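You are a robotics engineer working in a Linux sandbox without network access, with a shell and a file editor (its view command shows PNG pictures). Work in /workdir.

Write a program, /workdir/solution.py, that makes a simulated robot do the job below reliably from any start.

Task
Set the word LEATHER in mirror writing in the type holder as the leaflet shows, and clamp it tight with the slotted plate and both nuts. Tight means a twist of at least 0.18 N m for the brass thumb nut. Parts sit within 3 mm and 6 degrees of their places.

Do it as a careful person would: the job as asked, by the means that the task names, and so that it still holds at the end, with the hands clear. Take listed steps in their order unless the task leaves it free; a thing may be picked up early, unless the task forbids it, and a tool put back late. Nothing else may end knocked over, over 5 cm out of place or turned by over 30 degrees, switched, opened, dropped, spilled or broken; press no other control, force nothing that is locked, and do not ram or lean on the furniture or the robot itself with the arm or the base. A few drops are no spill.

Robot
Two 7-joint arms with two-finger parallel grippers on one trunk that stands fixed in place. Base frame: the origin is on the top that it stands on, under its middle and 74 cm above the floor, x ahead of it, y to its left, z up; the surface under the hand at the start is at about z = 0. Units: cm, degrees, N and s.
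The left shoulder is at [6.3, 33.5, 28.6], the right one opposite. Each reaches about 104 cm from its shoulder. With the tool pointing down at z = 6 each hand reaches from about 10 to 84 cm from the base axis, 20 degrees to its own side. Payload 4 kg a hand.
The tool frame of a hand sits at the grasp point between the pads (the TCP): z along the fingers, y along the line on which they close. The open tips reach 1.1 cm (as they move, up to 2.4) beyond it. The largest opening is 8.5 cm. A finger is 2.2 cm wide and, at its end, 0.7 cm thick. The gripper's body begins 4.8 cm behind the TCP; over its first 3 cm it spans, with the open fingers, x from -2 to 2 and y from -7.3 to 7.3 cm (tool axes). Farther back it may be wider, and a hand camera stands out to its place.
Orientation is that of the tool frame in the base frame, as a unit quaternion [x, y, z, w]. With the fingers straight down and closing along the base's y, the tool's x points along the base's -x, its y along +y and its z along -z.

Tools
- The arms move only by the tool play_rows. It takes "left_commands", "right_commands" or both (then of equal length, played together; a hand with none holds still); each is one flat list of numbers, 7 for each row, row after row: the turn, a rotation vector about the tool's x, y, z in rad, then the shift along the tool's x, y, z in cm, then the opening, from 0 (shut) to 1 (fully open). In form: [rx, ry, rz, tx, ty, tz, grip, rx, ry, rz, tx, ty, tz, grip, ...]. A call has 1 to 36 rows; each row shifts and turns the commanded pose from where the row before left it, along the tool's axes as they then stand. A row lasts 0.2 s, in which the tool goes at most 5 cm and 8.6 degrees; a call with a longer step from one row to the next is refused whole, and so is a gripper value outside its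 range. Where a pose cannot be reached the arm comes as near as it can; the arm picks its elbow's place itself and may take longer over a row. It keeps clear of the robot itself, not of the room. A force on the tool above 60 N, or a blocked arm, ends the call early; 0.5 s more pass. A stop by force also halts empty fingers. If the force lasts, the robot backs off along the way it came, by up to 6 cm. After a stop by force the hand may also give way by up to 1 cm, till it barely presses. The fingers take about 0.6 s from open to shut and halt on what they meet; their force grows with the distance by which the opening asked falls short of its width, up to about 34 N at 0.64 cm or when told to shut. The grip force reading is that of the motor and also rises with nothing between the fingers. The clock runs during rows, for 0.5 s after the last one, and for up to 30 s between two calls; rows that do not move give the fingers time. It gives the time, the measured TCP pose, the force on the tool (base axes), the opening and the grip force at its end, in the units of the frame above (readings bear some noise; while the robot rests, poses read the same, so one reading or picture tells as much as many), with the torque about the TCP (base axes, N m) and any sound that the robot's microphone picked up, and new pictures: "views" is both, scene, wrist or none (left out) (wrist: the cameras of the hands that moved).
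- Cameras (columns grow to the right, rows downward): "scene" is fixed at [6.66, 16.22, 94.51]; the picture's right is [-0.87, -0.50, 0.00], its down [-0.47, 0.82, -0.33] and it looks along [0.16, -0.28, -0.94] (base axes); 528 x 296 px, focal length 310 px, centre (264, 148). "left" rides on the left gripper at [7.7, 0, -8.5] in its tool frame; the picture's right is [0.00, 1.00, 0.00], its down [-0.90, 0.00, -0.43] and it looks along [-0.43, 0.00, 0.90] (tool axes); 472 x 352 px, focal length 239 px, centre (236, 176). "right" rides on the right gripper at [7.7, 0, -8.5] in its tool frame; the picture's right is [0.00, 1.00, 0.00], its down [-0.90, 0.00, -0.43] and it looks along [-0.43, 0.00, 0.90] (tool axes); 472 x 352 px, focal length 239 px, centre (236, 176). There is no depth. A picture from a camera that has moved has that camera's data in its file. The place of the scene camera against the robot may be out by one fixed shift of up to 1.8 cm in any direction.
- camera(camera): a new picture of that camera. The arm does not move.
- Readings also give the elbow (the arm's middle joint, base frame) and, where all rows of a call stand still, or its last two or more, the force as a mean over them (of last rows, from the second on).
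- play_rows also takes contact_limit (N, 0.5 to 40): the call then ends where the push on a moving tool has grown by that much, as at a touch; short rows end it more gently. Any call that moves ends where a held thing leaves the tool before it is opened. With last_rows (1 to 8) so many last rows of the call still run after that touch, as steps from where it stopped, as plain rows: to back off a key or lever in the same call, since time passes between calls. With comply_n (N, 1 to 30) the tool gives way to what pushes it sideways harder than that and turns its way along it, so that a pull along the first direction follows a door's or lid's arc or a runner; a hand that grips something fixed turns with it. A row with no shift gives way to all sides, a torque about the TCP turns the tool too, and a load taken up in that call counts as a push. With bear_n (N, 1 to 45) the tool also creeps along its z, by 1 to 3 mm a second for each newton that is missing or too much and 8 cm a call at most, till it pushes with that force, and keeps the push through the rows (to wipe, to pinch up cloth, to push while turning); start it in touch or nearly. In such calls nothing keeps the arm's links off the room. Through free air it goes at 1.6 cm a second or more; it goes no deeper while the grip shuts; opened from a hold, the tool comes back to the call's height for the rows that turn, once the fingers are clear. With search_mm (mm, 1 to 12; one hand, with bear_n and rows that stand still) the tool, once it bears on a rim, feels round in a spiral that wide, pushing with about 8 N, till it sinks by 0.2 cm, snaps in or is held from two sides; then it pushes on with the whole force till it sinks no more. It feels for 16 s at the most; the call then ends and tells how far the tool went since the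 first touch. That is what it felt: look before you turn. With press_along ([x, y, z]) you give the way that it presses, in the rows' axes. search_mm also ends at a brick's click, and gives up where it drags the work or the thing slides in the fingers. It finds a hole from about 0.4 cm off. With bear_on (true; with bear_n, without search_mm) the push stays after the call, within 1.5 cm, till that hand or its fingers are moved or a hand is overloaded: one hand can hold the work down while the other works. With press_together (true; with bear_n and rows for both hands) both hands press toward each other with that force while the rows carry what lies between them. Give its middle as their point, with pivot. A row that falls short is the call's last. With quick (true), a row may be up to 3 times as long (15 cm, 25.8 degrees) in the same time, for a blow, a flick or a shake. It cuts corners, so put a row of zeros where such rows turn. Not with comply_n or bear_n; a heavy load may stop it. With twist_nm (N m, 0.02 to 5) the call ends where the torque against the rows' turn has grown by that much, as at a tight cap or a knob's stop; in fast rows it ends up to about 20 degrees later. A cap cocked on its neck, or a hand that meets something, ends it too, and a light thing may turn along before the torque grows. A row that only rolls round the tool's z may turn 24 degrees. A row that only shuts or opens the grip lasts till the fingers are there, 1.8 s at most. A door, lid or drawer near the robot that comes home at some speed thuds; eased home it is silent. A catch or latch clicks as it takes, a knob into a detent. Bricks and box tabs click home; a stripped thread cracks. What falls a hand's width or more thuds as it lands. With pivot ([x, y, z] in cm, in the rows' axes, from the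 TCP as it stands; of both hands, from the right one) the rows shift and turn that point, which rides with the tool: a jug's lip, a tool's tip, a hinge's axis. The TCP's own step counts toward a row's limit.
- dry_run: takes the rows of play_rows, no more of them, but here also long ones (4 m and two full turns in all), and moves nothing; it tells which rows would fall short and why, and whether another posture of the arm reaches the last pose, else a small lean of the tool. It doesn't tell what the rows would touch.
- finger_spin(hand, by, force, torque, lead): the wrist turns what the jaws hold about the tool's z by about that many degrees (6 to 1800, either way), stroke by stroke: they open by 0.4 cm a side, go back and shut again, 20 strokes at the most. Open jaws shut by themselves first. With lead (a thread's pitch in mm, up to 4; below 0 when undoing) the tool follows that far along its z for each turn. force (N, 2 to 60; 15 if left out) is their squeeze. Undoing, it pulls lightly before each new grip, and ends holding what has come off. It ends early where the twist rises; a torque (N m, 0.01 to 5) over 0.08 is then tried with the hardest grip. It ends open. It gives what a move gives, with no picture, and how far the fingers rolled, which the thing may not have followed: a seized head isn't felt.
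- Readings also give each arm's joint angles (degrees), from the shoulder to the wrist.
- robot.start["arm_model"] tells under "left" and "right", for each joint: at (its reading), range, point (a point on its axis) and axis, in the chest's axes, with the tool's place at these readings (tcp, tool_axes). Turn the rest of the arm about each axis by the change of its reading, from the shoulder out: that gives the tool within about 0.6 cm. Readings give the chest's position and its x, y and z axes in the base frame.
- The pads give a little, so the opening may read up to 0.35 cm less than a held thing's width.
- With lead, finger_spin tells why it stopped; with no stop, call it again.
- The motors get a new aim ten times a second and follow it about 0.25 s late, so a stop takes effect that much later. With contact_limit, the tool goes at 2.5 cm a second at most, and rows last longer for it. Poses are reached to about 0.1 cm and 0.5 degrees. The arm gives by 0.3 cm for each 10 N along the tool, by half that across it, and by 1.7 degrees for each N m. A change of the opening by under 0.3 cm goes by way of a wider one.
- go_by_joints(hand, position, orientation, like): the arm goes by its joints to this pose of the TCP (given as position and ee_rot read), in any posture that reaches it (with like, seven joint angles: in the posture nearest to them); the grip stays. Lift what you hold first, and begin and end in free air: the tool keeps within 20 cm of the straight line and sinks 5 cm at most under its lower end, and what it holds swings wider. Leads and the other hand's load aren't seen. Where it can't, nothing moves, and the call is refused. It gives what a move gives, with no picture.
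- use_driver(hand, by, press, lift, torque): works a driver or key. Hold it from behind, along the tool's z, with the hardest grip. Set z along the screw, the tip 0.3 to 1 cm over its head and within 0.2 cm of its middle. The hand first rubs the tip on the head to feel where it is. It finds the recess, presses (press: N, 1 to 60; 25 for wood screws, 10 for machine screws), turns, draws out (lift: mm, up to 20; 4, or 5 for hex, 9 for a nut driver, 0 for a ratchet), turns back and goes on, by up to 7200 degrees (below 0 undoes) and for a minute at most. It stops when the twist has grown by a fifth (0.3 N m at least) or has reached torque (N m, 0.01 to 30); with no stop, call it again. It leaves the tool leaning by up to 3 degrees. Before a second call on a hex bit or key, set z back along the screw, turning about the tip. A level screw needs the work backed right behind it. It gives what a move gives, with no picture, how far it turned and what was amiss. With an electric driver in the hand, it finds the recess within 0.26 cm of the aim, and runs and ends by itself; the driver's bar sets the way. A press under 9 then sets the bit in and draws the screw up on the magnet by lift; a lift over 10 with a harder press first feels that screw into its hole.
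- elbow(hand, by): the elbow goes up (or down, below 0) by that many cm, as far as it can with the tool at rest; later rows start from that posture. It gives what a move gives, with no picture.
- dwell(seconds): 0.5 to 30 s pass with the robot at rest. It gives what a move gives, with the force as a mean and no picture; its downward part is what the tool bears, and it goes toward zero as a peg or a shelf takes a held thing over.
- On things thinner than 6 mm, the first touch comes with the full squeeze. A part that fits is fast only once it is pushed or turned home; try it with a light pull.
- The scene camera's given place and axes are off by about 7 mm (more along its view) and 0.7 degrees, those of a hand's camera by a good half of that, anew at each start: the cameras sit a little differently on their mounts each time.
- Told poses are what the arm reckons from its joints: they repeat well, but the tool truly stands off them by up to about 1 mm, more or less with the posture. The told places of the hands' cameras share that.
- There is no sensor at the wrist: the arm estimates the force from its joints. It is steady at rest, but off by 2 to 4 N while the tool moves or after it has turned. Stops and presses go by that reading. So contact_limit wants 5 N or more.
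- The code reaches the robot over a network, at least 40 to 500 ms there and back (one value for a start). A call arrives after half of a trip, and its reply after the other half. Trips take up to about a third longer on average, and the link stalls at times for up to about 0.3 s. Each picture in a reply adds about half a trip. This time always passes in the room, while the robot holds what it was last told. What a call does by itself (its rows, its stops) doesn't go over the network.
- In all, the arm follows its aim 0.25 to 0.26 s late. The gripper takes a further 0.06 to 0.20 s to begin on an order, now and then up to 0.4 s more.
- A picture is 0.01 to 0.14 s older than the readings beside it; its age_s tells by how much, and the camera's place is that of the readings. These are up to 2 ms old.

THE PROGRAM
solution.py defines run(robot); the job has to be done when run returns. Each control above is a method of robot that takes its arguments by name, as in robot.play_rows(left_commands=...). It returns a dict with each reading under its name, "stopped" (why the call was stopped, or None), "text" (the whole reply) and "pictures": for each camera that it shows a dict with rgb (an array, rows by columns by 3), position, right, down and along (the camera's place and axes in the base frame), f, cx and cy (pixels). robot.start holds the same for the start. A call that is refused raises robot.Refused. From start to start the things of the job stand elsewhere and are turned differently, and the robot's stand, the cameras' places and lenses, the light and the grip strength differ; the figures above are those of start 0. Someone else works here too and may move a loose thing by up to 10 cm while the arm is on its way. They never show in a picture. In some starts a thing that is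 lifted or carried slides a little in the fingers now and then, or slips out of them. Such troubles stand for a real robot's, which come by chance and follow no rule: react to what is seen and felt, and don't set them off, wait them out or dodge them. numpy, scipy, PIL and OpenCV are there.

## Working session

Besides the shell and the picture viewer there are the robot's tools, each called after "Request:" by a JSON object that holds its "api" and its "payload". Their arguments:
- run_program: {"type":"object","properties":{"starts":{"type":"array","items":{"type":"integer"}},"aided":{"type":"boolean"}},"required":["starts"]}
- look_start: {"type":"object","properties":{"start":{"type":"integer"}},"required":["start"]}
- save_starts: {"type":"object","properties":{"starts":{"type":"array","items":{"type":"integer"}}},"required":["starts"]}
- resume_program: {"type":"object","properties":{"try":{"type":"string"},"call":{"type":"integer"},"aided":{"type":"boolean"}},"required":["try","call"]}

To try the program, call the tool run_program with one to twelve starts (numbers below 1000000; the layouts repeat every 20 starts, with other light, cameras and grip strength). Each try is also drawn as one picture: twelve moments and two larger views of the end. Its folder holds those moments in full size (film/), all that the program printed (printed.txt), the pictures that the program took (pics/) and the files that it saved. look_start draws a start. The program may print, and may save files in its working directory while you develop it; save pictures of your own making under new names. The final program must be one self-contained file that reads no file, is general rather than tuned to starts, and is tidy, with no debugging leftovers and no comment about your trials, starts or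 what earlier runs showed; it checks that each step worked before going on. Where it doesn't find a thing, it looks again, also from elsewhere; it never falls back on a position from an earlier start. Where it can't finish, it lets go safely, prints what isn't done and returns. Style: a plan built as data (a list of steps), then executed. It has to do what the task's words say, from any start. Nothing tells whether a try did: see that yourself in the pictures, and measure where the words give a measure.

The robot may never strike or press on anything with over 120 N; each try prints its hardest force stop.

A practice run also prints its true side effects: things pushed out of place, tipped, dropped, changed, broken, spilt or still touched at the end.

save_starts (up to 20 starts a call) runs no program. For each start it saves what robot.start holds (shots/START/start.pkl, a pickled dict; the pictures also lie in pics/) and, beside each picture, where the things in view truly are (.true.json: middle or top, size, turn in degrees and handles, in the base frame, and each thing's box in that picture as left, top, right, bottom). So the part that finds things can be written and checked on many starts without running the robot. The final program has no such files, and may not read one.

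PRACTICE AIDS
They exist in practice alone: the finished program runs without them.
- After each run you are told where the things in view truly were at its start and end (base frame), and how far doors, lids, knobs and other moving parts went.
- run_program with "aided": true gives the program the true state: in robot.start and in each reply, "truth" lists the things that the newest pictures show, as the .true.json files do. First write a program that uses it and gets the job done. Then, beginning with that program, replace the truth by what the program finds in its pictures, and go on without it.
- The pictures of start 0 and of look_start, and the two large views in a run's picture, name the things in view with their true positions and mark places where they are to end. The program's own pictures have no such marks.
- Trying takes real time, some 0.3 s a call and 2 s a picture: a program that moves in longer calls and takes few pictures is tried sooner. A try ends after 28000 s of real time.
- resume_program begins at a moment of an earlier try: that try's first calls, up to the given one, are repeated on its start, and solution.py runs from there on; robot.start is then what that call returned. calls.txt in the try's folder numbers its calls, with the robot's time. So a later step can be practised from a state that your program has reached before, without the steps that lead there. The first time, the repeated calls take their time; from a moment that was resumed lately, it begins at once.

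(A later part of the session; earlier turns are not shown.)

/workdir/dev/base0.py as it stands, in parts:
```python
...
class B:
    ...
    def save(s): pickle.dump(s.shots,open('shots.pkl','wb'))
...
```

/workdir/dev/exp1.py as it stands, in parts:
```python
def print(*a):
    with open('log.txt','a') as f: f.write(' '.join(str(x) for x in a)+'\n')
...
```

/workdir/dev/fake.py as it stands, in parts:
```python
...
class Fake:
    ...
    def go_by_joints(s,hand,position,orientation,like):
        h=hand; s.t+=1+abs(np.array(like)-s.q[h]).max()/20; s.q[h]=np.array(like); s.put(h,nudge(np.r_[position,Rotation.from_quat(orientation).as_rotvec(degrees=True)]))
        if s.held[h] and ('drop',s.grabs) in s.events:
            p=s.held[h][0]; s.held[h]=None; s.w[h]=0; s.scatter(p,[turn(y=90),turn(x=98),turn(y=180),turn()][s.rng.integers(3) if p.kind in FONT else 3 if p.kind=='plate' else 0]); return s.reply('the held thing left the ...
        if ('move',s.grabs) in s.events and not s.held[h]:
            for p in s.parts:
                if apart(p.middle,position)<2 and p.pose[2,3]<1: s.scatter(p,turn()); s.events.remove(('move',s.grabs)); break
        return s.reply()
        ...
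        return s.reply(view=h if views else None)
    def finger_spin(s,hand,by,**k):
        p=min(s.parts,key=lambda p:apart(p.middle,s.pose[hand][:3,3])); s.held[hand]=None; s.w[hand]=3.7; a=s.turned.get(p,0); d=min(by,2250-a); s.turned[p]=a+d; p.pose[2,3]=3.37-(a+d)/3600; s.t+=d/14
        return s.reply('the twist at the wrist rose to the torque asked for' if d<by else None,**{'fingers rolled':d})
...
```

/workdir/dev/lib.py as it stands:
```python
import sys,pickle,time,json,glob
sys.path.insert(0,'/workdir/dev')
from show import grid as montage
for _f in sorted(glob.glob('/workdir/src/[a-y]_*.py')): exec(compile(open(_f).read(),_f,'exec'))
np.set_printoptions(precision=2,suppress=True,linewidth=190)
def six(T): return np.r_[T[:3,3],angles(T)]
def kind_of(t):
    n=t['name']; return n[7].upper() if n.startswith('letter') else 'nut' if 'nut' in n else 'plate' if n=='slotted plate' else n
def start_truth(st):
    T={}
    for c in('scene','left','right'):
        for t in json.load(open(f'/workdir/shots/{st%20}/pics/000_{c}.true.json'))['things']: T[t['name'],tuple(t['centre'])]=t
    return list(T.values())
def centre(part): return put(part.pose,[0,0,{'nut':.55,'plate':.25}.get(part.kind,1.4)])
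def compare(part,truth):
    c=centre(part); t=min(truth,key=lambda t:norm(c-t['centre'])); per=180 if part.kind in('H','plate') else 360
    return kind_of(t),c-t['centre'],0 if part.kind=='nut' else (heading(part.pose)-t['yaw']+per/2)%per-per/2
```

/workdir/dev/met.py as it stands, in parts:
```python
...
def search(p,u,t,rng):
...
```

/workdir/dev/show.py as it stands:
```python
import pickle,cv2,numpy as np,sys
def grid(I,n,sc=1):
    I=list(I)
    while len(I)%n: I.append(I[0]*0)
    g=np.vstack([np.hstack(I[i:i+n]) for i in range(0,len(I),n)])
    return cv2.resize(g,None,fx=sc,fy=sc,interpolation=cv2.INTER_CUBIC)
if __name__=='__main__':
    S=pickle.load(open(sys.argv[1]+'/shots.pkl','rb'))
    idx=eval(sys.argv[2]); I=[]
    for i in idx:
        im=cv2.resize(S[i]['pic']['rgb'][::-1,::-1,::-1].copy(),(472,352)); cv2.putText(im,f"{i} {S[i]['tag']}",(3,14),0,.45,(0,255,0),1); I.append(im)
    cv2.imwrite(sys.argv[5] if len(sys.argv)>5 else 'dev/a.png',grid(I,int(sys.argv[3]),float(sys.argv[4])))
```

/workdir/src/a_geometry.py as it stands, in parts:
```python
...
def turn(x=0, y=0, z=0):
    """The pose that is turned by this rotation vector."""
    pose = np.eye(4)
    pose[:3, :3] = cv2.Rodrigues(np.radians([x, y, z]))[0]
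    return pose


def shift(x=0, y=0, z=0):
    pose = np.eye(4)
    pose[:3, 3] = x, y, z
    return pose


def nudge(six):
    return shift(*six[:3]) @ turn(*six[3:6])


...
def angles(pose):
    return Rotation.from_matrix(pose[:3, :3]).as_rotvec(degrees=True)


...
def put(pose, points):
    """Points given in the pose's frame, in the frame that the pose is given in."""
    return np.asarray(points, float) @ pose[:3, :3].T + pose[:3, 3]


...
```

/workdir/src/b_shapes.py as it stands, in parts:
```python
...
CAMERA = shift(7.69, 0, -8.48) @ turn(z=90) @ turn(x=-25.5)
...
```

```bash
cd /workdir; cat > dev/calls.py <<'EOF'
from lib import *
d=glob.glob(f'/workdir/runs/{sys.argv[1]}')[0]
start,calls,cams=pickle.load(open(d+'/calls.pkl','rb'))
for i in eval(sys.argv[2]):
    name,k,r=calls[i]
    if isinstance(r,str): print(i,name,r); continue
    h=k.get('hand') or ('left' if 'left_commands' in k else 'right')
    rows=np.reshape(k.get(h+'_commands',[0]*7),(-1,7))
    print(i,round(r['time'],1),name,h[0],{a:b for a,b in k.items() if a not in(h+'_commands','hand','position','orientation','like')},len(rows),rows[:,3:6].sum(0),'pos',np.array(r[h+'_position']),'F',np.array(r[h+'_force']),'w',r[h+'_grip_width'],(r['stopped'] or '')[:int(sys.argv[3]) if len(sys.argv)>3 else 70])
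EOF
cd dev; python calls.py 012_start101 "list(range(35,42))+list(range(122,127))" 400
```

```text
35 102.3 play_rows l {'views': 'wrist'} 1 [ 0. -0.  0.] pos [30.    0.99  8.8 ] F [ 0.9 -1.3 -1.3] w 1.8 
36 104.3 play_rows l {'contact_limit': 8} 6 [ 0.19 -0.03  2.29] pos [30.05  0.81  6.43] F [-0.9  0.1  0.2] w 1.8 
37 105.2 play_rows l {'contact_limit': 8} 1 [ 0.3 -0.   0.1] pos [30.02  0.53  6.42] F [ 1.   1.6 -0.8] w 1.8 
38 107.7 play_rows l {'contact_limit': 6} 9 [ 0.  -0.   1.2] pos [30.03  0.54  5.48] F [ 0.4 -1.5  2.8] w 1.8 
39 114.8 play_rows l {'bear_n': 8, 'search_mm': 3} 2 [0. 0. 0.] pos [29.89  0.53  5.51] F [ 0.3 -0.3 -0.3] w 1.8 stopped in row 2 (left hand): it sank and bears again, or is held from two sides; the commanded pose is now the measured one
40 116.5 play_rows l {} 5 [ 0.04 -0.09 -4.58] pos [29.86  0.43 10.05] F [ 0.6 -0.7 -2.8] w 1.8 
41 118.0 go_by_joints l {} 1 [0 0 0] pos [22.    5.28 10.1 ] F [ 0.9 -1.3 -3. ] w 1.8 
122 243.5 play_rows l {'views': 'wrist'} 1 [-0.  0.  0.] pos [30.03  0.81  8.77] F [0.6 0.2 0.1] w 1.8 
123 245.6 play_rows l {'contact_limit': 8} 6 [0.16 0.01 2.24] pos [29.98  0.68  6.59] F [-0.3  0.1 -0.1] w 1.8 
124 246.4 play_rows l {'contact_limit': 8} 1 [ 0.3 -0.   0.1] pos [30.08  0.3   6.45] F [0.  1.4 0. ] w 1.8 
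125 248.8 play_rows l {'contact_limit': 6} 9 [0.  0.  1.2] pos [30.07  0.33  5.42] F [-0.4 -0.4  0.9] w 1.8 
126 249.9 play_rows l {} 1 [0. 0. 0.] pos [30.05  0.34  5.28] F [-0.3 -0.5  0.1] w 2.6 
```

```bash
cd /workdir/dev; cat > t16.py <<'EOF'
from lib import *
for d in sorted(glob.glob(f'/workdir/runs/012*')):
    start,calls,cams=pickle.load(open(d+'/calls.pkl','rb'))
    for h in('left','right'):
        rows=[]
        for r in [start]+[c[2] for c in calls]:
            if isinstance(r,str) or h not in (r.get('pictures') or {}): continue
            p=r['pictures'][h]; axes=np.c_[p['right'],p['down'],p['along']]; told=shift(*p['position'])@turn(*angles(axes))
            tool=nudge(np.r_[r[h+'_position'],Rotation.from_quat(r[h+'_ee_rot']).as_rotvec(degrees=True)])
            rows.append(six(inv(tool)@told@inv(CAMERA)))
        rows=np.array(rows); print(d[-3:],h,len(rows),p['f'],'first',rows[0],'mean',rows.mean(0),'sd',rows.std(0), 'mount',six(cams[h][0]))
EOF
python t16.py
```

```text
100 left 109 239.0 first [-0.04  0.02 -0.05  0.07  0.08 -0.11] mean [-0.01  0.01 -0.06 -0.    0.02 -0.09] sd [0.03 0.04 0.01 0.07 0.07 0.05] mount [-0.06 -0.53  0.31  0.14  0.39 -0.17]
100 right 18 239.0 first [ 0.14  0.01  0.02  0.07  0.1  -0.14] mean [-0.02 -0.03  0.04  0.04 -0.01 -0.11] sd [0.09 0.1  0.01 0.07 0.05 0.05] mount [-0.16 -0.32 -0.1   0.05  0.32 -0.02]
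101 left 121 239.0 first [-0.22  0.01  0.38 -0.02  0.03  0.  ] mean [-0.18  0.01  0.35  0.    0.   -0.06] sd [0.02 0.02 0.02 0.06 0.05 0.05] mount [ 1.   -0.2  -1.3   0.36 -0.15 -0.4 ]
101 right 60 239.0 first [ 0.06 -0.02  0.04 -0.03  0.01 -0.01] mean [-0.02  0.02  0.04  0.    0.   -0.04] sd [0.05 0.07 0.01 0.06 0.04 0.04] mount [ 0.14 -0.1  -0.38 -0.18 -0.34  0.07]
102 left 184 239.0 first [-0.01 -0.06 -0.04 -0.07  0.12  0.05] mean [-0.   -0.01 -0.04 -0.01  0.01  0.06] sd [0.03 0.03 0.02 0.05 0.07 0.04] mount [-0.2  -0.31 -0.32 -0.16 -0.12 -0.26]
102 right 33 239.0 first [-0.04  0.1   0.02 -0.02  0.07  0.14] mean [-0.03 -0.06  0.04 -0.01 -0.02  0.08] sd [0.08 0.06 0.01 0.05 0.05 0.05] mount [-0.03 -0.64 -0.48 -0.17  0.14  0.34]
104 left 1060 239.0 first [-0.06 -0.01 -0.03  0.03 -0.06 -0.07] mean [ 0.01  0.   -0.04  0.01  0.04 -0.06] sd [0.04 0.03 0.02 0.06 0.09 0.05] mount [-0.03 -0.21 -0.53 -0.16 -0.06 -0.06]
104 right 1 239.0 first [ 0.03  0.09  0.06 -0.01 -0.04 -0.03] mean [ 0.03  0.09  0.06 -0.01 -0.04 -0.03] sd [0. 0. 0. 0. 0. 0.] mount [0. 0. 0. 0. 0. 0.]
110 left 55 239.0 first [-0.05 -0.02 -0.07  0.03 -0.02 -0.01] mean [-0.01  0.   -0.05 -0.01  0.02 -0.01] sd [0.03 0.04 0.02 0.06 0.08 0.04] mount [-0.52 -0.25 -0.8  -0.06 -0.02  0.61]
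110 right 73 239.0 first [ 0.13  0.04  0.04  0.07 -0.01 -0.09] mean [-0.03 -0.04  0.04 -0.02  0.01 -0.02] sd [0.06 0.09 0.02 0.05 0.07 0.04] mount [ 0.02 -0.11 -0.38  0.07 -0.3  -0.23]
112 left 64 239.0 first [-0.01  0.04 -0.03 -0.03  0.03 -0.07] mean [-0.02  0.02 -0.04 -0.02  0.01 -0.07] sd [0.03 0.03 0.02 0.05 0.05 0.05] mount [-0.06  0.27  0.05 -0.6  -0.08  0.04]
112 right 99 239.0 first [-0.02 -0.09  0.05 -0.01  0.05 -0.15] mean [-0.01  0.03  0.04 -0.01  0.01 -0.07] sd [0.09 0.06 0.02 0.07 0.05 0.05] mount [ 0.25  0.16 -0.26 -0.31  0.29  0.18]
```

Request:
{"api": "save_starts", "payload": {"starts": [201,202,203,204,205,206,207,208,209,210,211,212,213,214,215,216,217,218,219,220]}}

```text
shots/201: start.pkl, pics/000_scene.true.json, pics/000_right.true.json, pics/000_left.true.json
shots/202: start.pkl, pics/000_scene.true.json, pics/000_right.true.json, pics/000_left.true.json
shots/203: start.pkl, pics/000_scene.true.json, pics/000_right.true.json, pics/000_left.true.json
shots/204: start.pkl, pics/000_scene.true.json, pics/000_right.true.json, pics/000_left.true.json
shots/205: start.pkl, pics/000_scene.true.json, pics/000_right.true.json, pics/000_left.true.json
shots/206: start.pkl, pics/000_scene.true.json, pics/000_right.true.json, pics/000_left.true.json
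shots/207: start.pkl, pics/000_scene.true.json, pics/000_right.true.json, pics/000_left.true.json
shots/208: start.pkl, pics/000_scene.true.json, pics/000_right.true.json, pics/000_left.true.json
shots/209: start.pkl, pics/000_scene.true.json, pics/000_right.true.json, pics/000_left.true.json
shots/210: start.pkl, pics/000_scene.true.json, pics/000_right.true.json, pics/000_left.true.json
shots/211: start.pkl, pics/000_scene.true.json, pics/000_right.true.json, pics/000_left.true.json
shots/212: start.pkl, pics/000_scene.true.json, pics/000_right.true.json, pics/000_left.true.json
shots/213: start.pkl, pics/000_scene.true.json, pics/000_right.true.json, pics/000_left.true.json
shots/214: start.pkl, pics/000_scene.true.json, pics/000_right.true.json, pics/000_left.true.json
shots/215: start.pkl, pics/000_scene.true.json, pics/000_right.true.json, pics/000_left.true.json
shots/216: start.pkl, pics/000_scene.true.json, pics/000_right.true.json, pics/000_left.true.json
shots/217: start.pkl, pics/000_scene.true.json, pics/000_right.true.json, pics/000_left.true.json
shots/218: start.pkl, pics/000_scene.true.json, pics/000_right.true.json, pics/000_left.true.json
shots/219: start.pkl, pics/000_scene.true.json, pics/000_right.true.json, pics/000_left.true.json
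shots/220: start.pkl, pics/000_scene.true.json, pics/000_right.true.json, pics/000_left.true.json
```

```bash
cd /workdir/dev; cat > t16.py <<'EOF'
from lib import *
R=[]
for f in sorted(glob.glob(f'/workdir/shots/*/start.pkl')):
    r=pickle.load(open(f,'rb'))
    for h in('left','right'):
        p=r['pictures'][h]; axes=np.c_[p['right'],p['down'],p['along']]; told=shift(*p['position'])@turn(*angles(axes))
        tool=nudge(np.r_[r[h+'_position'],Rotation.from_quat(r[h+'_ee_rot']).as_rotvec(degrees=True)])
        m=r['arm_model'][h]; tool2=nudge(np.r_[m["tcp"] + np.array(r["chest position"]), angles(np.transpose(m["tool_axes"]))])
        e=six(inv(tool)@told@inv(CAMERA)); e2=six(inv(tool2)@told@inv(CAMERA)); R.append(np.r_[e,e2])
        if norm(e[:3])>.17 or norm(e[3:])>.3 or p['f']!=239 or p['rgb'].shape!=(352,472,3): print(f.split('/')[-2],h,e,e2,p['f'],p['cx'],p['cy'],p['rgb'].shape)
R=np.array(R); print(len(R),np.median(R,0),np.median(abs(R),0))
EOF
python t16.py
```

```text
18 right [ 0.08 -0.16  0.12  0.02 -0.    0.05] [ 0.08 -0.13  0.1   0.02 -0.    0.07] 239.0 236.0 176.0 (352, 472, 3)
209 right [ 0.11 -0.09  0.09  0.08  0.09 -0.07] [ 0.1  -0.07  0.08  0.05  0.07 -0.05] 239.0 236.0 176.0 (352, 472, 3)
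210 right [ 0.07  0.15  0.06 -0.04  0.01 -0.1 ] [ 0.04  0.16  0.08 -0.09  0.03 -0.07] 239.0 236.0 176.0 (352, 472, 3)
220 right [ 0.14 -0.11  0.1   0.04  0.09  0.06] [ 0.15 -0.11  0.12  0.04  0.06  0.05] 239.0 236.0 176.0 (352, 472, 3)
80 [ 0.   -0.    0.01  0.01  0.03  0.01 -0.   -0.01  0.01  0.01  0.02 -0.01] [0.04 0.03 0.04 0.04 0.04 0.04 0.04 0.04 0.04 0.03 0.03 0.04]
```

```bash
cd /workdir/dev; cat > slips.py <<'EOF'
from lib import *
for d in sorted(glob.glob(f'/workdir/runs/{sys.argv[1]}*')):
    start,calls,cams=pickle.load(open(d+'/calls.pkl','rb'))
    held=None; n=0; W={}
    for i,(name,k,r) in enumerate(calls):
        if isinstance(r,str): continue
        h=k.get('hand') or ('left' if 'left_commands' in k else 'right')
        w=r[h+'_grip_width']; cmd=k.get(h+'_commands')
        if held is None and cmd and cmd[-1]==0 and w>.6: held=(i,r['time'],r[h+'_position'][2]); n+=1
        elif held and (name=='finger_spin' or cmd and cmd[-1]>0): held=None
        elif held and (w<.6 or 'left the' in (r['stopped'] or '')):
            before=[t for c in calls[:i] if not isinstance(c[2],str) and c[2].get('pictures') for t in c[2].get('truth') or []]+(start.get('truth') or [])
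            new=next(((j,t) for j,c in enumerate(calls) if j>i and not isinstance(c[2],str) and c[2].get('pictures') for t in c[2].get('truth') or [] if not any(u['name']==t['name'] and norm(np.subtract(u['centre'],t['centre']))<.15 for u in before)),None)
            print(d[-10:],'grab',n,'call',i,name[:4],'dt',round(r['time']-held[1],1),'at',np.array(r[h+'_position']),'lifted',round(r[h+'_position'][2]-held[2],1),'->',new and (new[0],kind_of(new[1]),new[1]['centre'],new[1]['yaw'],new[1]['tilt'])); held=None
    print(d[-10:],'grabs',n)
EOF
python slips.py 012; python - <<'EOF'
import pickle
start,calls,cams=pickle.load(open('/workdir/runs/012_start102/calls.pkl','rb'))
print(calls[165][2]['text'][:1500]); print(calls[165][2].keys()); print([t for t in calls[3][2]['truth']][:2])
EOF
```

```text
2_start100 grabs 13
2_start101 grab 20 call 591 play dt 23.0 at [30.04 13.03  8.97] lifted 5.9 -> (596, 'nut', [30.0, 13.1, 3.9], 129.0, 0)
2_start101 grabs 20
2_start102 grab 5 call 165 play dt 4.1 at [ 43.97 -15.29   6.5 ] lifted 3.0 -> (188, 'T', [30.0, -0.3, 6.7], -90.0, 0)
2_start102 grab 9 call 262 play dt 4.3 at [17.96  1.86 10.11] lifted 6.6 -> (267, 'H', [17.5, -1.8, 0.8], -113.0, 90)
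2_start102 grab 14 call 456 go_b dt 7.8 at [23.11  2.07 10.08] lifted 6.5 -> (461, 'R', [19.9, 1.7, 1.4], 165.0, 0)
2_start102 grab 19 call 625 go_b dt 7.5 at [32.6  -1.93  9.36] lifted 6.8 -> (630, 'nut', [32.0, -12.7, 0.6], -81.0, 8)
2_start102 grabs 21
2_start104 grab 1 call 32 play dt 4.3 at [13.97 -7.38 10.11] lifted 6.6 -> (37, 'L', [13.3, -6.5, 1.4], 81.0, 0)
2_start104 grab 2 call 55 play dt 2.5 at [34.47  8.61  5.56] lifted 2.5 -> (60, 'E', [33.1, 7.4, 0.7], 12.0, 90)
2_start104 grab 5 call 134 play dt 3.8 at [22.76 -2.63  6.39] lifted 2.8 -> (139, 'E', [23.3, -3.0, 1.4], 8.0, 0)
2_start104 grab 6 call 151 go_b dt 8.1 at [30.21 -7.8  10.06] lifted 6.5 -> (156, 'E', [23.4, -7.0, 0.7], -66.0, 90)
2_start104 grab 7 call 169 play dt 24.0 at [18.12  0.56  6.58] lifted 2.5 -> (174, 'E', [18.1, 0.5, 1.4], 8.0, 0)
2_start104 grab 10 call 513 go_b dt 7.4 at [ 33.62 -22.47  10.27] lifted 6.9 -> (518, 'T', [34.1, -26.7, 1.4], -1.0, 0)
2_start104 grab 12 call 554 go_b dt 7.9 at [ 35.6  -15.27  10.29] lifted 6.9 -> (559, 'T', [38.6, -21.1, 1.4], -27.0, 0)
2_start104 grab 15 call 791 play dt 3.8 at [19.92  1.9   6.33] lifted 2.8 -> (796, 'H', [19.6, 2.3, 1.4], 89.0, 0)
2_start104 grabs 16
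2_start110 grab 3 call 109 play dt 5.5 at [ 21.29 -19.84  12.57] lifted 9.1 -> (114, 'A', [22.6, -20.3, 1.4], -86.0, 0)
2_start110 grabs 13
2_start112 grab 1 call 44 go_b dt 9.9 at [29.96  2.86 10.06] lifted 6.5 -> (49, 'L', [30.2, 3.3, 2.6], -8.0, 72)
2_start112 grabs 17
time: 386.0
left_position: [43.97, -15.29, 6.5]
left_ee_rot: [-0.375, 0.927, -0.002, 0.0]
left_force: [0.3, 1.3, -0.4]
left_torque: [-0.3, 0.07, -0.17]
left_grip_width: 0.0
left_grasp_force: 33.0
left_joint angles: [50.9, 54.2, -1.7, 65.8, 1.4, 59.8, 83.3]
left_elbow: [27.99, 6.92, 53.21]
right_position: [52.0, -29.95, 60.0]
right_ee_rot: [0.924, 0.03, 0.382, -0.012]
right_force: [1.2, 1.9, -0.6]
right_torque: [-0.35, 0.11, -0.56]
right_grip_width: 8.53
right_grasp_force: 0.1
right_joint angles: [4.0, -6.8, 0.3, 75.3, 0.1, 66.6, 0.0]
right_elbow: [1.01, -33.89, 70.39]
left joints allow a turn about the tool's z of: [120.0, -290.0]
chest position: [0.01, -0.0, 28.58]
chest axes: [[1.0, 0.0, 0.0], [0.0, 1.0, 0.0], [0.0, 0.0, 1.0]]
stopped in row 3 (left hand): the held thing left the tool; the commanded pose is now the measured one
dict_keys(['stopped', 'text', 'time', 'left_position', 'left_ee_rot', 'left_force', 'left_torque', 'left_grip_width', 'left_grasp_force', 'left_joint angles', 'left_elbow', 'right_position', 'right_ee_rot', 'right_force', 'right_torque', 'right_grip_width', 'right_grasp_force', 'right_joint angles', 'right_elbow', "left joints allow a turn about the tool's z of", 'chest position', 'chest axes', 'stopped in row 3 (left hand)', 'truth', 'pictures'])
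[{'name': 'letter l type', 'centre': [16.6, 7.5, 1.4], 'size': [1.2, 2.4, 2.8], 'yaw': -111.0, 'tilt': 0, 'foot_top_z': [0.0, 2.8]}, {'name': 'letter e type', 'centre': [38.9, -21.4, 1.4], 'size': [1.3, 2.4, 2.8], 'yaw': -109.0, 'tilt': 0, 'foot_top_z': [0.0, 2.8]}]
```

```bash
cd /workdir/dev; cat > slides.py <<'EOF'
from lib import *
for d in sorted(glob.glob(f'/workdir/runs/{sys.argv[1]}*')):
    start,calls,cams=pickle.load(open(d+'/calls.pkl','rb'))
    first=None
    for i,(name,k,r) in enumerate(calls):
        if isinstance(r,str): continue
        h=k.get('hand') or ('left' if 'left_commands' in k else 'right')
        cmd=k.get(h+'_commands')
        if cmd and cmd[-1]>0: first=None
        if cmd and cmd[-1]==0 and r['pictures'] and r[h+'_grip_width']>.6:
            tool=nudge(np.r_[r[h+'_position'],Rotation.from_quat(r[h+'_ee_rot']).as_rotvec(degrees=True)])
            t=min(r['truth'],key=lambda t:norm(put(tool,(0,0,2))-t['centre'])); l=put(inv(tool),t['centre'])
            if first is None: first=l,i
            elif norm(l-first[0])>.17 or t['tilt']>1: print(d[-3:],first[1],i,kind_of(t),first[0],l-first[0],t['tilt'],r[h+'_grip_width'])
EOF
python slides.py 012; grep -h "load V" ../runs/012_*/log.txt | awk '{print $NF}' | sort | uniq -c | tr '\n' ';'; awk '$1>=312 && $1<=326' ../runs/012_start110/log.txt | cut -c1-250
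```

```text
100 61 66 E [0.67 0.12 2.05] [-0.21 -0.21  0.03] 0 1.79
100 205 210 H [-0.55  0.09  2.05] [ 0.14 -0.1   0.04] 0 1.79
100 331 336 plate [0.02 0.17 2.05] [-0.18 -0.18  0.04] 0 4.0
100 358 363 nut [-0.04  0.13  2.19] [-0.19 -0.06  0.04] 1 2.56
102 210 215 H [-0.5  -0.07  2.17] [0.03 0.09 0.2 ] 1 1.8
102 235 240 H [-0.48 -0.05  2.13] [0.02 0.08 0.34] 2 1.8
102 568 573 plate [-0.08 -0.03  2.13] [ 0.   -0.01  0.01] 2 4.0
102 595 600 nut [ 0.07 -0.02  2.09] [-0.05  0.02 -0.02] 2 2.6
104 764 769 H [-0.37 -0.    2.07] [-0.01  0.01  0.28] 1 1.8
112 225 230 A [-0.55 -0.08  2.23] [-0.02  0.02  0.23] 1 1.8
112 506 511 nut [-0.02 -0.04  2.07] [0.01 0.05 0.08] 2 2.6
      7 0.00;     11 0.01;     25 0.02;     18 0.03;     12 0.04;     12 0.05;      9 0.06;      5 0.07;      4 0.08;     11 0.09;      7 0.10;      7 0.11;      1 0.12;      2 0.13;      1 0.16;      1 0.21;      2 0.22;      1 0.26;     20 inf;317  settled  [V314 V316] plate<29.95 4.57 2.23 y90.1> -> plate<29.91 4.61 2.73 y90.2 t1.9> (0.1s)
317 examine  plate<29.95 4.57 2.23 y90.1> -> plate<29.91 4.61 2.73 y90.2 t1.9> (0.2s)
317  holder [V314 V316] <29.94 4.59 0.01 y-89.9>
317  settled  [V314 V316] plate<29.94 4.59 2.24 y-89.9> -> plate<29.90 4.61 2.75 y-89.9 t1.8> (0.1s)
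317 in_seat  Seat(plate 0.00) [V314 V316] -> None (0.1s)
317 plan_move  plate<29.91 4.61 2.73 y90.2 t1.9> Seat(plate 0.00) -> [right Grasp(<0.00 0.00 2.34 y0.0v> w4.0 o5.6 c1.07) <0.00 0.00 2.23 y180.0> True] (0.0s)
317 > pick  plate<29.91 4.61 2.73 y90.2 t1.9> Grasp(<0.00 0.00 2.34 y0.0v> w4.0 o5.6 c1.07)
320     truth a typ[30.0, 2.7, 3.0]-90.0/0 t typ[30.0, 4.3, 3.0]-90.0/0 h typ[30.0, 5.8, 3.0]90.0/0 slott[30.0, 4.5, 2.6]90.0/0
323  TROUBLE pick the fingers did not close on the plate
```

```bash
cd /workdir/dev; awk '$1>=296 && $1<=312 || $1>=323 && $1<=332' ../runs/012_start110/log.txt | cut -c1-250; python calls.py 012_start110 "list(range(305,312))+list(range(320,325))" 50; grep -h "load V.*inf" ../runs/012_*/log.txt | awk '{print $4}' | cut -d'<' -f1 | tr '\n' ' '
cat > pics.py <<'EOF'
from lib import *
import PIL.Image as I
d=glob.glob(f'/workdir/runs/{sys.argv[1]}')[0]
start,calls,cams=pickle.load(open(d+'/calls.pkl','rb'))
ims=[]
for i in eval(sys.argv[2]):
    im=list(calls[i][2]['pictures'].values())[0]['rgb'].copy(); cv2.putText(im,str(i),(3,14),0,.5,(255,0,255),1); ims.append(im)
c=int(sys.argv[3]) if len(sys.argv)>3 else 3
while len(ims)%c: ims.append(ims[0]*0)
I.fromarray(np.vstack([np.hstack(ims[i:i+c]) for i in range(0,len(ims),c)])).save('/workdir/dev/a.png')
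EOF
python - <<'EOF'
from lib import *
import re, PIL.Image as I
ims=[]
for d in sorted(glob.glob('/workdir/runs/012*')):
    start,calls,cams=pickle.load(open(d+'/calls.pkl','rb'))
    for l in open(d+'/log.txt'):
        m=re.search(r'load V(\d+) .*moved inf',l)
        if m:
            im=list(calls[int(m[1])][2]['pictures'].values())[0]['rgb'][180:300,176:296]; im=cv2.resize(im,None,fx=2,fy=2,interpolation=cv2.INTER_CUBIC); cv2.putText(im,d[-3:]+' '+m[1],(3,14),0,.5,(255,0,255),1); ims.append(im)
I.fromarray(np.vstack([np.hstack(ims[i:i+5]) for i in range(0,20,5)])).save('/workdir/dev/a.png')
EOF
```

```text
297     truth slott[38.9, 22.2, 1.7]-1.0/0 plate[38.9, 22.2, 0.7]-91.0/0
300    truth slott[38.8, 22.2, 1.7]-1.0/0 plate[38.9, 22.2, 0.7]-91.0/0
301 load V300 plate<-0.05 0.01 2.34 y-0.0v> at <38.82 22.21 1.36 y-0.8 t0.1> moved 0.05
302 > insert  Seat(plate 0.00) <0.00 0.00 2.23 y180.0>
305     truth a typ[30.0, 2.7, 3.0]-90.0/0 t typ[30.0, 4.3, 3.0]-90.0/0 h typ[30.0, 5.8, 3.0]90.0/0 slott[29.9, 4.5, 5.4]90.0/0
306  load V305 plate<-0.06 0.01 2.41 y-0.3 t0.5v> at <29.84 4.59 5.12 y90.2 t0.6> moved 0.07
306  holder [V305] <29.95 4.57 -0.00 y-89.9>
308  play_rows {'contact_limit': 6} [30.01  4.6   4.71] [ 1.3  1.  -2.2] 4.00 [stopped in row 19 (right hand): the force on the tool changed by as much as was asked; the]
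323  TROUBLE pick the fingers did not close on the plate
331  settled  [V328 V330] plate<29.96 4.74 2.73 y90.1 t1.9> -> plate<29.93 4.62 2.21 y90.3> (0.1s)
331 examine  plate<29.96 4.74 2.73 y90.1 t1.9> -> plate<29.93 4.62 2.21 y90.3> (0.2s)
331  holder [V328 V330] <29.95 4.59 -0.00 y-89.9>
331  settled  [V328 V330] plate<29.95 4.59 2.23 y-89.9> -> plate<29.93 4.62 2.22 y-89.7> (0.1s)
331 in_seat  Seat(plate 0.00) [V328 V330] -> plate<-0.03 -0.02 2.22 y0.2> (0.1s)
331 STEP start the right nut t 710.60
305 672.9 play_rows r {'views': 'wrist'} 1 [-0.  0. -0.] pos [29.97  4.62  7.55] F [-2.   0.  -1.7] w 4.0 
306 674.1 play_rows r {'contact_limit': 8} 1 [-0.04  0.11  0.29] pos [30.02  4.52  7.24] F [ 1.2 -0.6 -3.2] w 4.0 
307 675.0 play_rows r {'contact_limit': 8} 1 [-0.   0.   0.1] pos [30.02  4.55  7.13] F [-0.9 -1.6 -1.8] w 4.0 
308 679.7 play_rows r {'contact_limit': 6} 19 [-0.03  0.    2.8 ] pos [30.01  4.6   4.71] F [ 1.3  1.  -2.2] w 4.0 stopped in row 19 (right hand): the force on the t
309 681.0 play_rows r {} 1 [-0.  0.  0.] pos [30.03  4.61  4.72] F [ 0.3  1.6 -1.6] w 4.82 
310 682.6 play_rows r {} 4 [ 0.03 -0.01 -3.5 ] pos [30.02  4.6   8.2 ] F [ 0.9  0.5 -2.3] w 4.82 
311 683.5 play_rows r {} 1 [ 0.   -0.   -0.48] pos [30.    4.59  8.67] F [-0.3  0.8 -3.1] w 4.82 
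320 695.7 play_rows r {'views': 'wrist'} 1 [ 0. -0. -0.] pos [29.95  4.55  7.54] F [0.1 0.7 0.7] w 5.65 
321 698.5 play_rows r {'contact_limit': 8} 9 [0.01 0.13 2.48] pos [29.97  4.57  5.03] F [ 1.   0.3 -0.4] w 5.65 
322 700.0 play_rows r {} 1 [0. 0. 0.] pos [30.03  4.61  5.23] F [-1.6 -0.3  1.2] w 1.8 
323 701.2 play_rows r {} 1 [0. 0. 0.] pos [30.02  4.66  5.18] F [ 0.  -0.7  2.3] w 2.59 
324 702.7 play_rows r {} 4 [ 0.12  0.   -3.5 ] pos [29.99  4.65  8.63] F [ 1.6 -0.3 -2.9] w 2.63 
E T E E E E R R E T T E plate T T T T T A T 
```

View /workdir/dev/a.png

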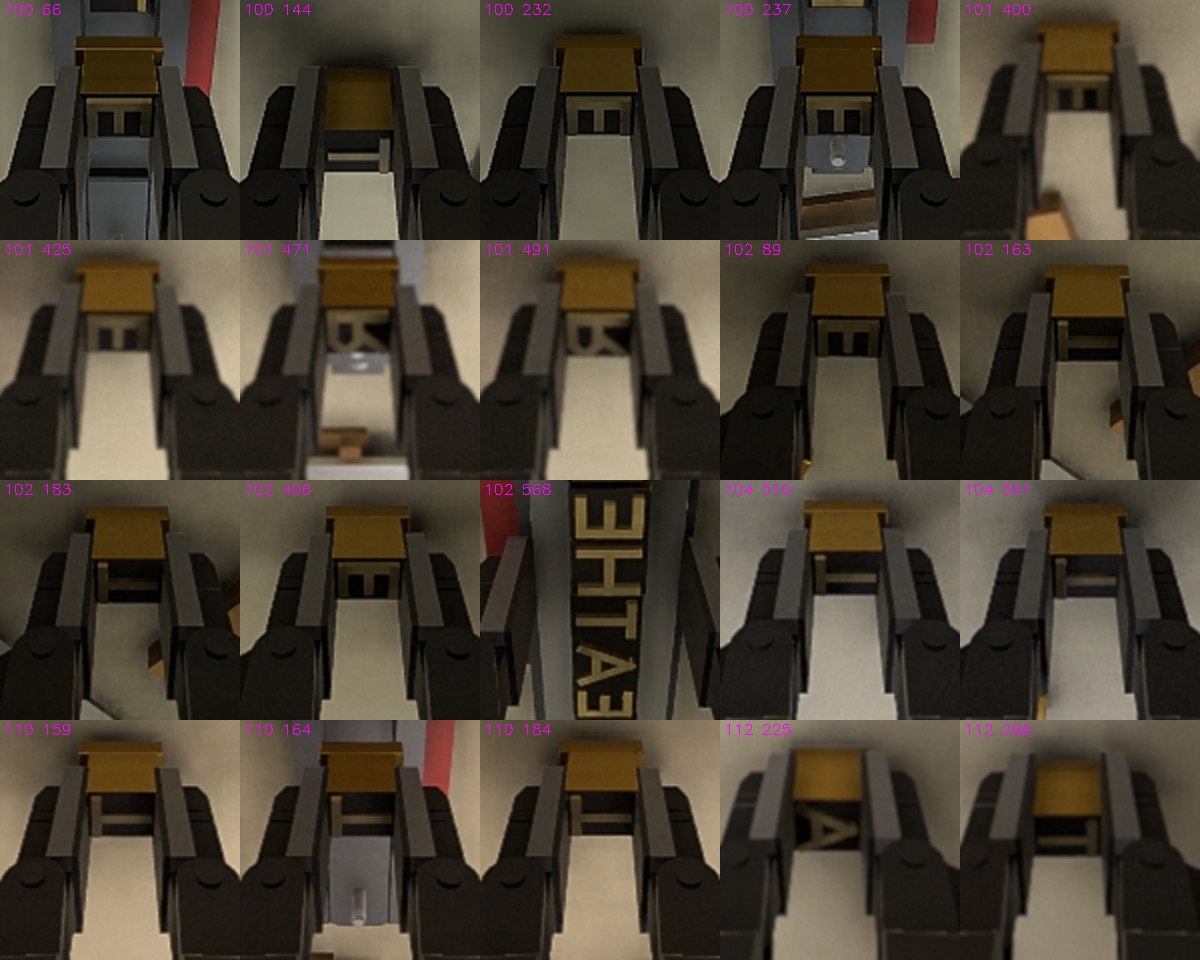

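```bash
cd /workdir; awk '$1>=355' runs/012_start100/log.txt | grep -v -E "truth|holder|settled" | sed 's/the commanded pose.*//' | cut -c1-260; cd dev; python calls.py 012_start100 "[366,419,427]" 400; python - <<'EOF'
import pickle
start,calls,cams=pickle.load(open('/workdir/runs/012_start100/calls.pkl','rb'))
for i,c in enumerate(calls):
    if c[0]=='finger_spin': print(i,round(c[2]['time']-calls[i-1][2]['time']),c[2].get('fingers rolled'),c[2][c[1]['hand']+'_torque'],end=' | ')
EOF
```

```text
359 load V358 nut<-0.01 -0.03 2.74 y0.0v> at <18.30 0.03 0.01 y0.1 t0.3> moved 0.03
360 > insert  Seat(nut 8.60) <8.60 0.00 3.37 y150.0>
364  load V363 nut<-0.02 -0.02 2.74 y0.0v> at <24.70 -3.99 5.17 y60.3> moved 0.01
366  play_rows {'contact_limit': 6} [25.05 -3.91  6.18] [ 0.4  0.3 -0.1] 2.56 [stopped in row 9 (right hand): the force on the tool changed by as much as was asked; the ]
367  finger_spin {'hand': 'right', 'by': 720, 'force': 15, 'torque': 0.28, 'lead': 1} [24.97 -3.98  5.89] [ 0.1  0.6 -2. ] 3.80 [fingers rolled: 720.0 strokes: 5]
375 examine  nut<24.84 -3.96 3.37 y60.2> -> nut<24.84 -4.01 3.14 y60.2> (0.2s)
375 in_seat  Seat(nut 8.60) [V372 V374] -> nut<8.62 -0.00 3.13 y-0.0> (0.1s)
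375 STEP start the left nut t 774.80
380 examine  nut<17.26 -15.98 0.00 y-0.0> -> nut<17.28 -16.00 0.00 y-0.0> (0.5s)
380 plan_move  nut<17.28 -16.00 0.00 y-0.0> Seat(nut -8.60) -> [left Grasp(<0.00 0.00 2.74 y0.0v> w2.5 o4.1 c1.65) <-8.60 0.00 3.37 y-15.0> True] (0.2s)
380 > pick  nut<17.28 -16.00 0.00 y-0.0> Grasp(<0.00 0.00 2.74 y0.0v> w2.5 o4.1 c1.65)
387 load V386 nut<0.08 -0.00 2.74 y0.0v> at <17.33 -15.95 0.05 y0.0 t0.3> moved 0.08
388 > insert  Seat(nut -8.60) <-8.60 0.00 3.37 y-15.0>
392  load V391 nut<0.08 -0.00 2.74 y0.0v> at <25.03 13.02 5.26 y-104.8 t0.1> moved 0.00
394  play_rows {'contact_limit': 6} [24.99 13.03  6.11] [ 0.6 -0.9 -0.3] 2.41 [stopped in row 7 (left hand): the force on the tool changed by as much as was asked; the c]
395  finger_spin {'hand': 'left', 'by': 720, 'force': 15, 'torque': 0.28, 'lead': 1} [25.02 13.07  6.06] [ 0.8 -1.1  0.2] 3.72 [fingers rolled: 720.0 strokes: 6]
403 examine  nut<25.01 13.01 3.37 y-105.0> -> nut<25.04 13.00 3.20 y-105.0> (0.1s)
403 in_seat  Seat(nut -8.60) [V400 V402] -> nut<-8.59 0.01 3.20 y-0.0> (0.1s)
403 STEP tighten the left nut t 887.00
408 finger_spin {'hand': 'left', 'by': 900, 'force': 15, 'torque': 0.28, 'lead': 1} [25.02 12.95  5.53] [-2.2 -5.8  4.2] 3.60 [fingers rolled: 890.0 strokes: 6]
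416 finger_spin {'hand': 'left', 'by': 900, 'force': 15, 'torque': 0.28, 'lead': 1} [25.   13.03  5.49] [ 0.4 -3.2  0.4] 3.80 [fingers rolled: 659.0 strokes: 6 stopped: the twist at the wrist rose to the torque asked for]
422 finger_spin {'hand': 'left', 'by': 900, 'force': 15, 'torque': 0.28, 'lead': 1} [24.99 13.    5.65] [ 0.3  0.2 -0.4] 3.83 [fingers rolled: 1.0 strokes: 2 stopped: the twist at the wrist rose to the torque asked for]
424 STEP tighten the right nut t 1052.40
428 finger_spin {'hand': 'left', 'by': 900, 'force': 15, 'torque': 0.28, 'lead': 1} [24.97 -4.19  5.6 ] [ 0.8 -5.2  1.9] 3.60 [fingers rolled: 900.0 strokes: 6]
436 finger_spin {'hand': 'left', 'by': 900, 'force': 15, 'torque': 0.28, 'lead': 1} [24.99 -4.14  5.54] [-0.7 -7.1  1.5] 3.64 [fingers rolled: 540.0 strokes: 7 stopped: the twist at the wrist rose to the torque asked for]
444 finger_spin {'hand': 'left', 'by': 900, 'force': 15, 'torque': 0.28, 'lead': 1} [24.96 -4.19  5.64] [0.3 0.5 0.7] 3.72 [fingers rolled: 1.0 strokes: 2 stopped: the twist at the wrist rose to the torque asked for]
446 STEP try the left nut again t 1223.50
451 finger_spin {'hand': 'left', 'by': 900, 'force': 15, 'torque': 0.28, 'lead': 1} [25.   13.02  5.6 ] [-1.8 -0.8  0.6] 3.93 [fingers rolled: 16.0 strokes: 2 stopped: the twist at the wrist rose to the torque asked for]
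453 STEP see that both nuts are down t 1247.10
458 in_seat  Seat(nut 8.60) [V455 V457] -> nut<8.61 0.01 2.78 y-0.0> (0.1s)
462 in_seat  Seat(nut -8.60) [V459 V461] -> nut<-8.63 -0.06 2.90 y0.0> (0.1s)
462 STEP proofread the clamped word t 1261.90
466 in_seat  Seat(L 4.53) [V463 V465] -> L<4.52 -0.07 1.53 y0.4> (0.1s)
466 in_seat  Seat(E 3.27) [V463 V465] -> E<3.27 -0.06 1.56 y-0.2> (0.1s)
466 in_seat  Seat(A 1.76) [V463 V465] -> A<1.77 -0.05 1.53 y-0.2> (0.1s)
466 in_seat  Seat(T 0.20) [V463 V465] -> T<0.22 -0.04 1.54 y-0.2> (0.1s)
470 in_seat  Seat(H -1.31) [V467 V469] -> H<-1.28 -0.00 1.50 y-0.1> (0.1s)
470 in_seat  Seat(E -2.77) [V467 V469] -> E<-2.74 0.02 1.51 y-0.4> (0.1s)
470 in_seat  Seat(R -4.29) [V467 V469] -> R<-4.14 0.02 1.50 y-0.5> (0.1s)
470 STEP take the hands clear t 1273.20
471 END t 1280.50 cpu 22.70
366 715.6 play_rows r {'contact_limit': 6} 9 [-0.   0.   1.2] pos [25.05 -3.91  6.18] F [ 0.4  0.3 -0.1] w 2.56 stopped in row 9 (right hand): the force on the tool changed by as much as was asked; the commanded pose now lies on the row's line, as far along as the tool got
419 1036.7 play_rows l {} 2 [0.  0.  1.3] pos [25.01 13.03  7.48] F [-0.2 -1.2 -0.7] w 3.8 
427 1060.4 play_rows l {'contact_limit': 8} 7 [-0.03 -0.01  1.86] pos [24.98 -4.2   5.63] F [ 1.9  0.8 -0.4] w 3.83 
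367 49 720.0 [-0.22, 0.02, -0.01] | 395 58 720.0 [0.19, 0.11, 0.0] | 408 64 890.0 [0.3, -0.49, 0.39] | 416 57 659.0 [0.15, 0.0, 0.17] | 422 11 1.0 [-0.07, -0.08, -0.05] | 428 63 900.0 [0.38, -0.01, 0.4] | 436 55 540.0 [0.67, -0.25, 0.31] | 444 12 1.0 [-0.03, -0.01, -0.08] | 451 13 16.0 [-0.09, -0.25, 0.01] | 
```

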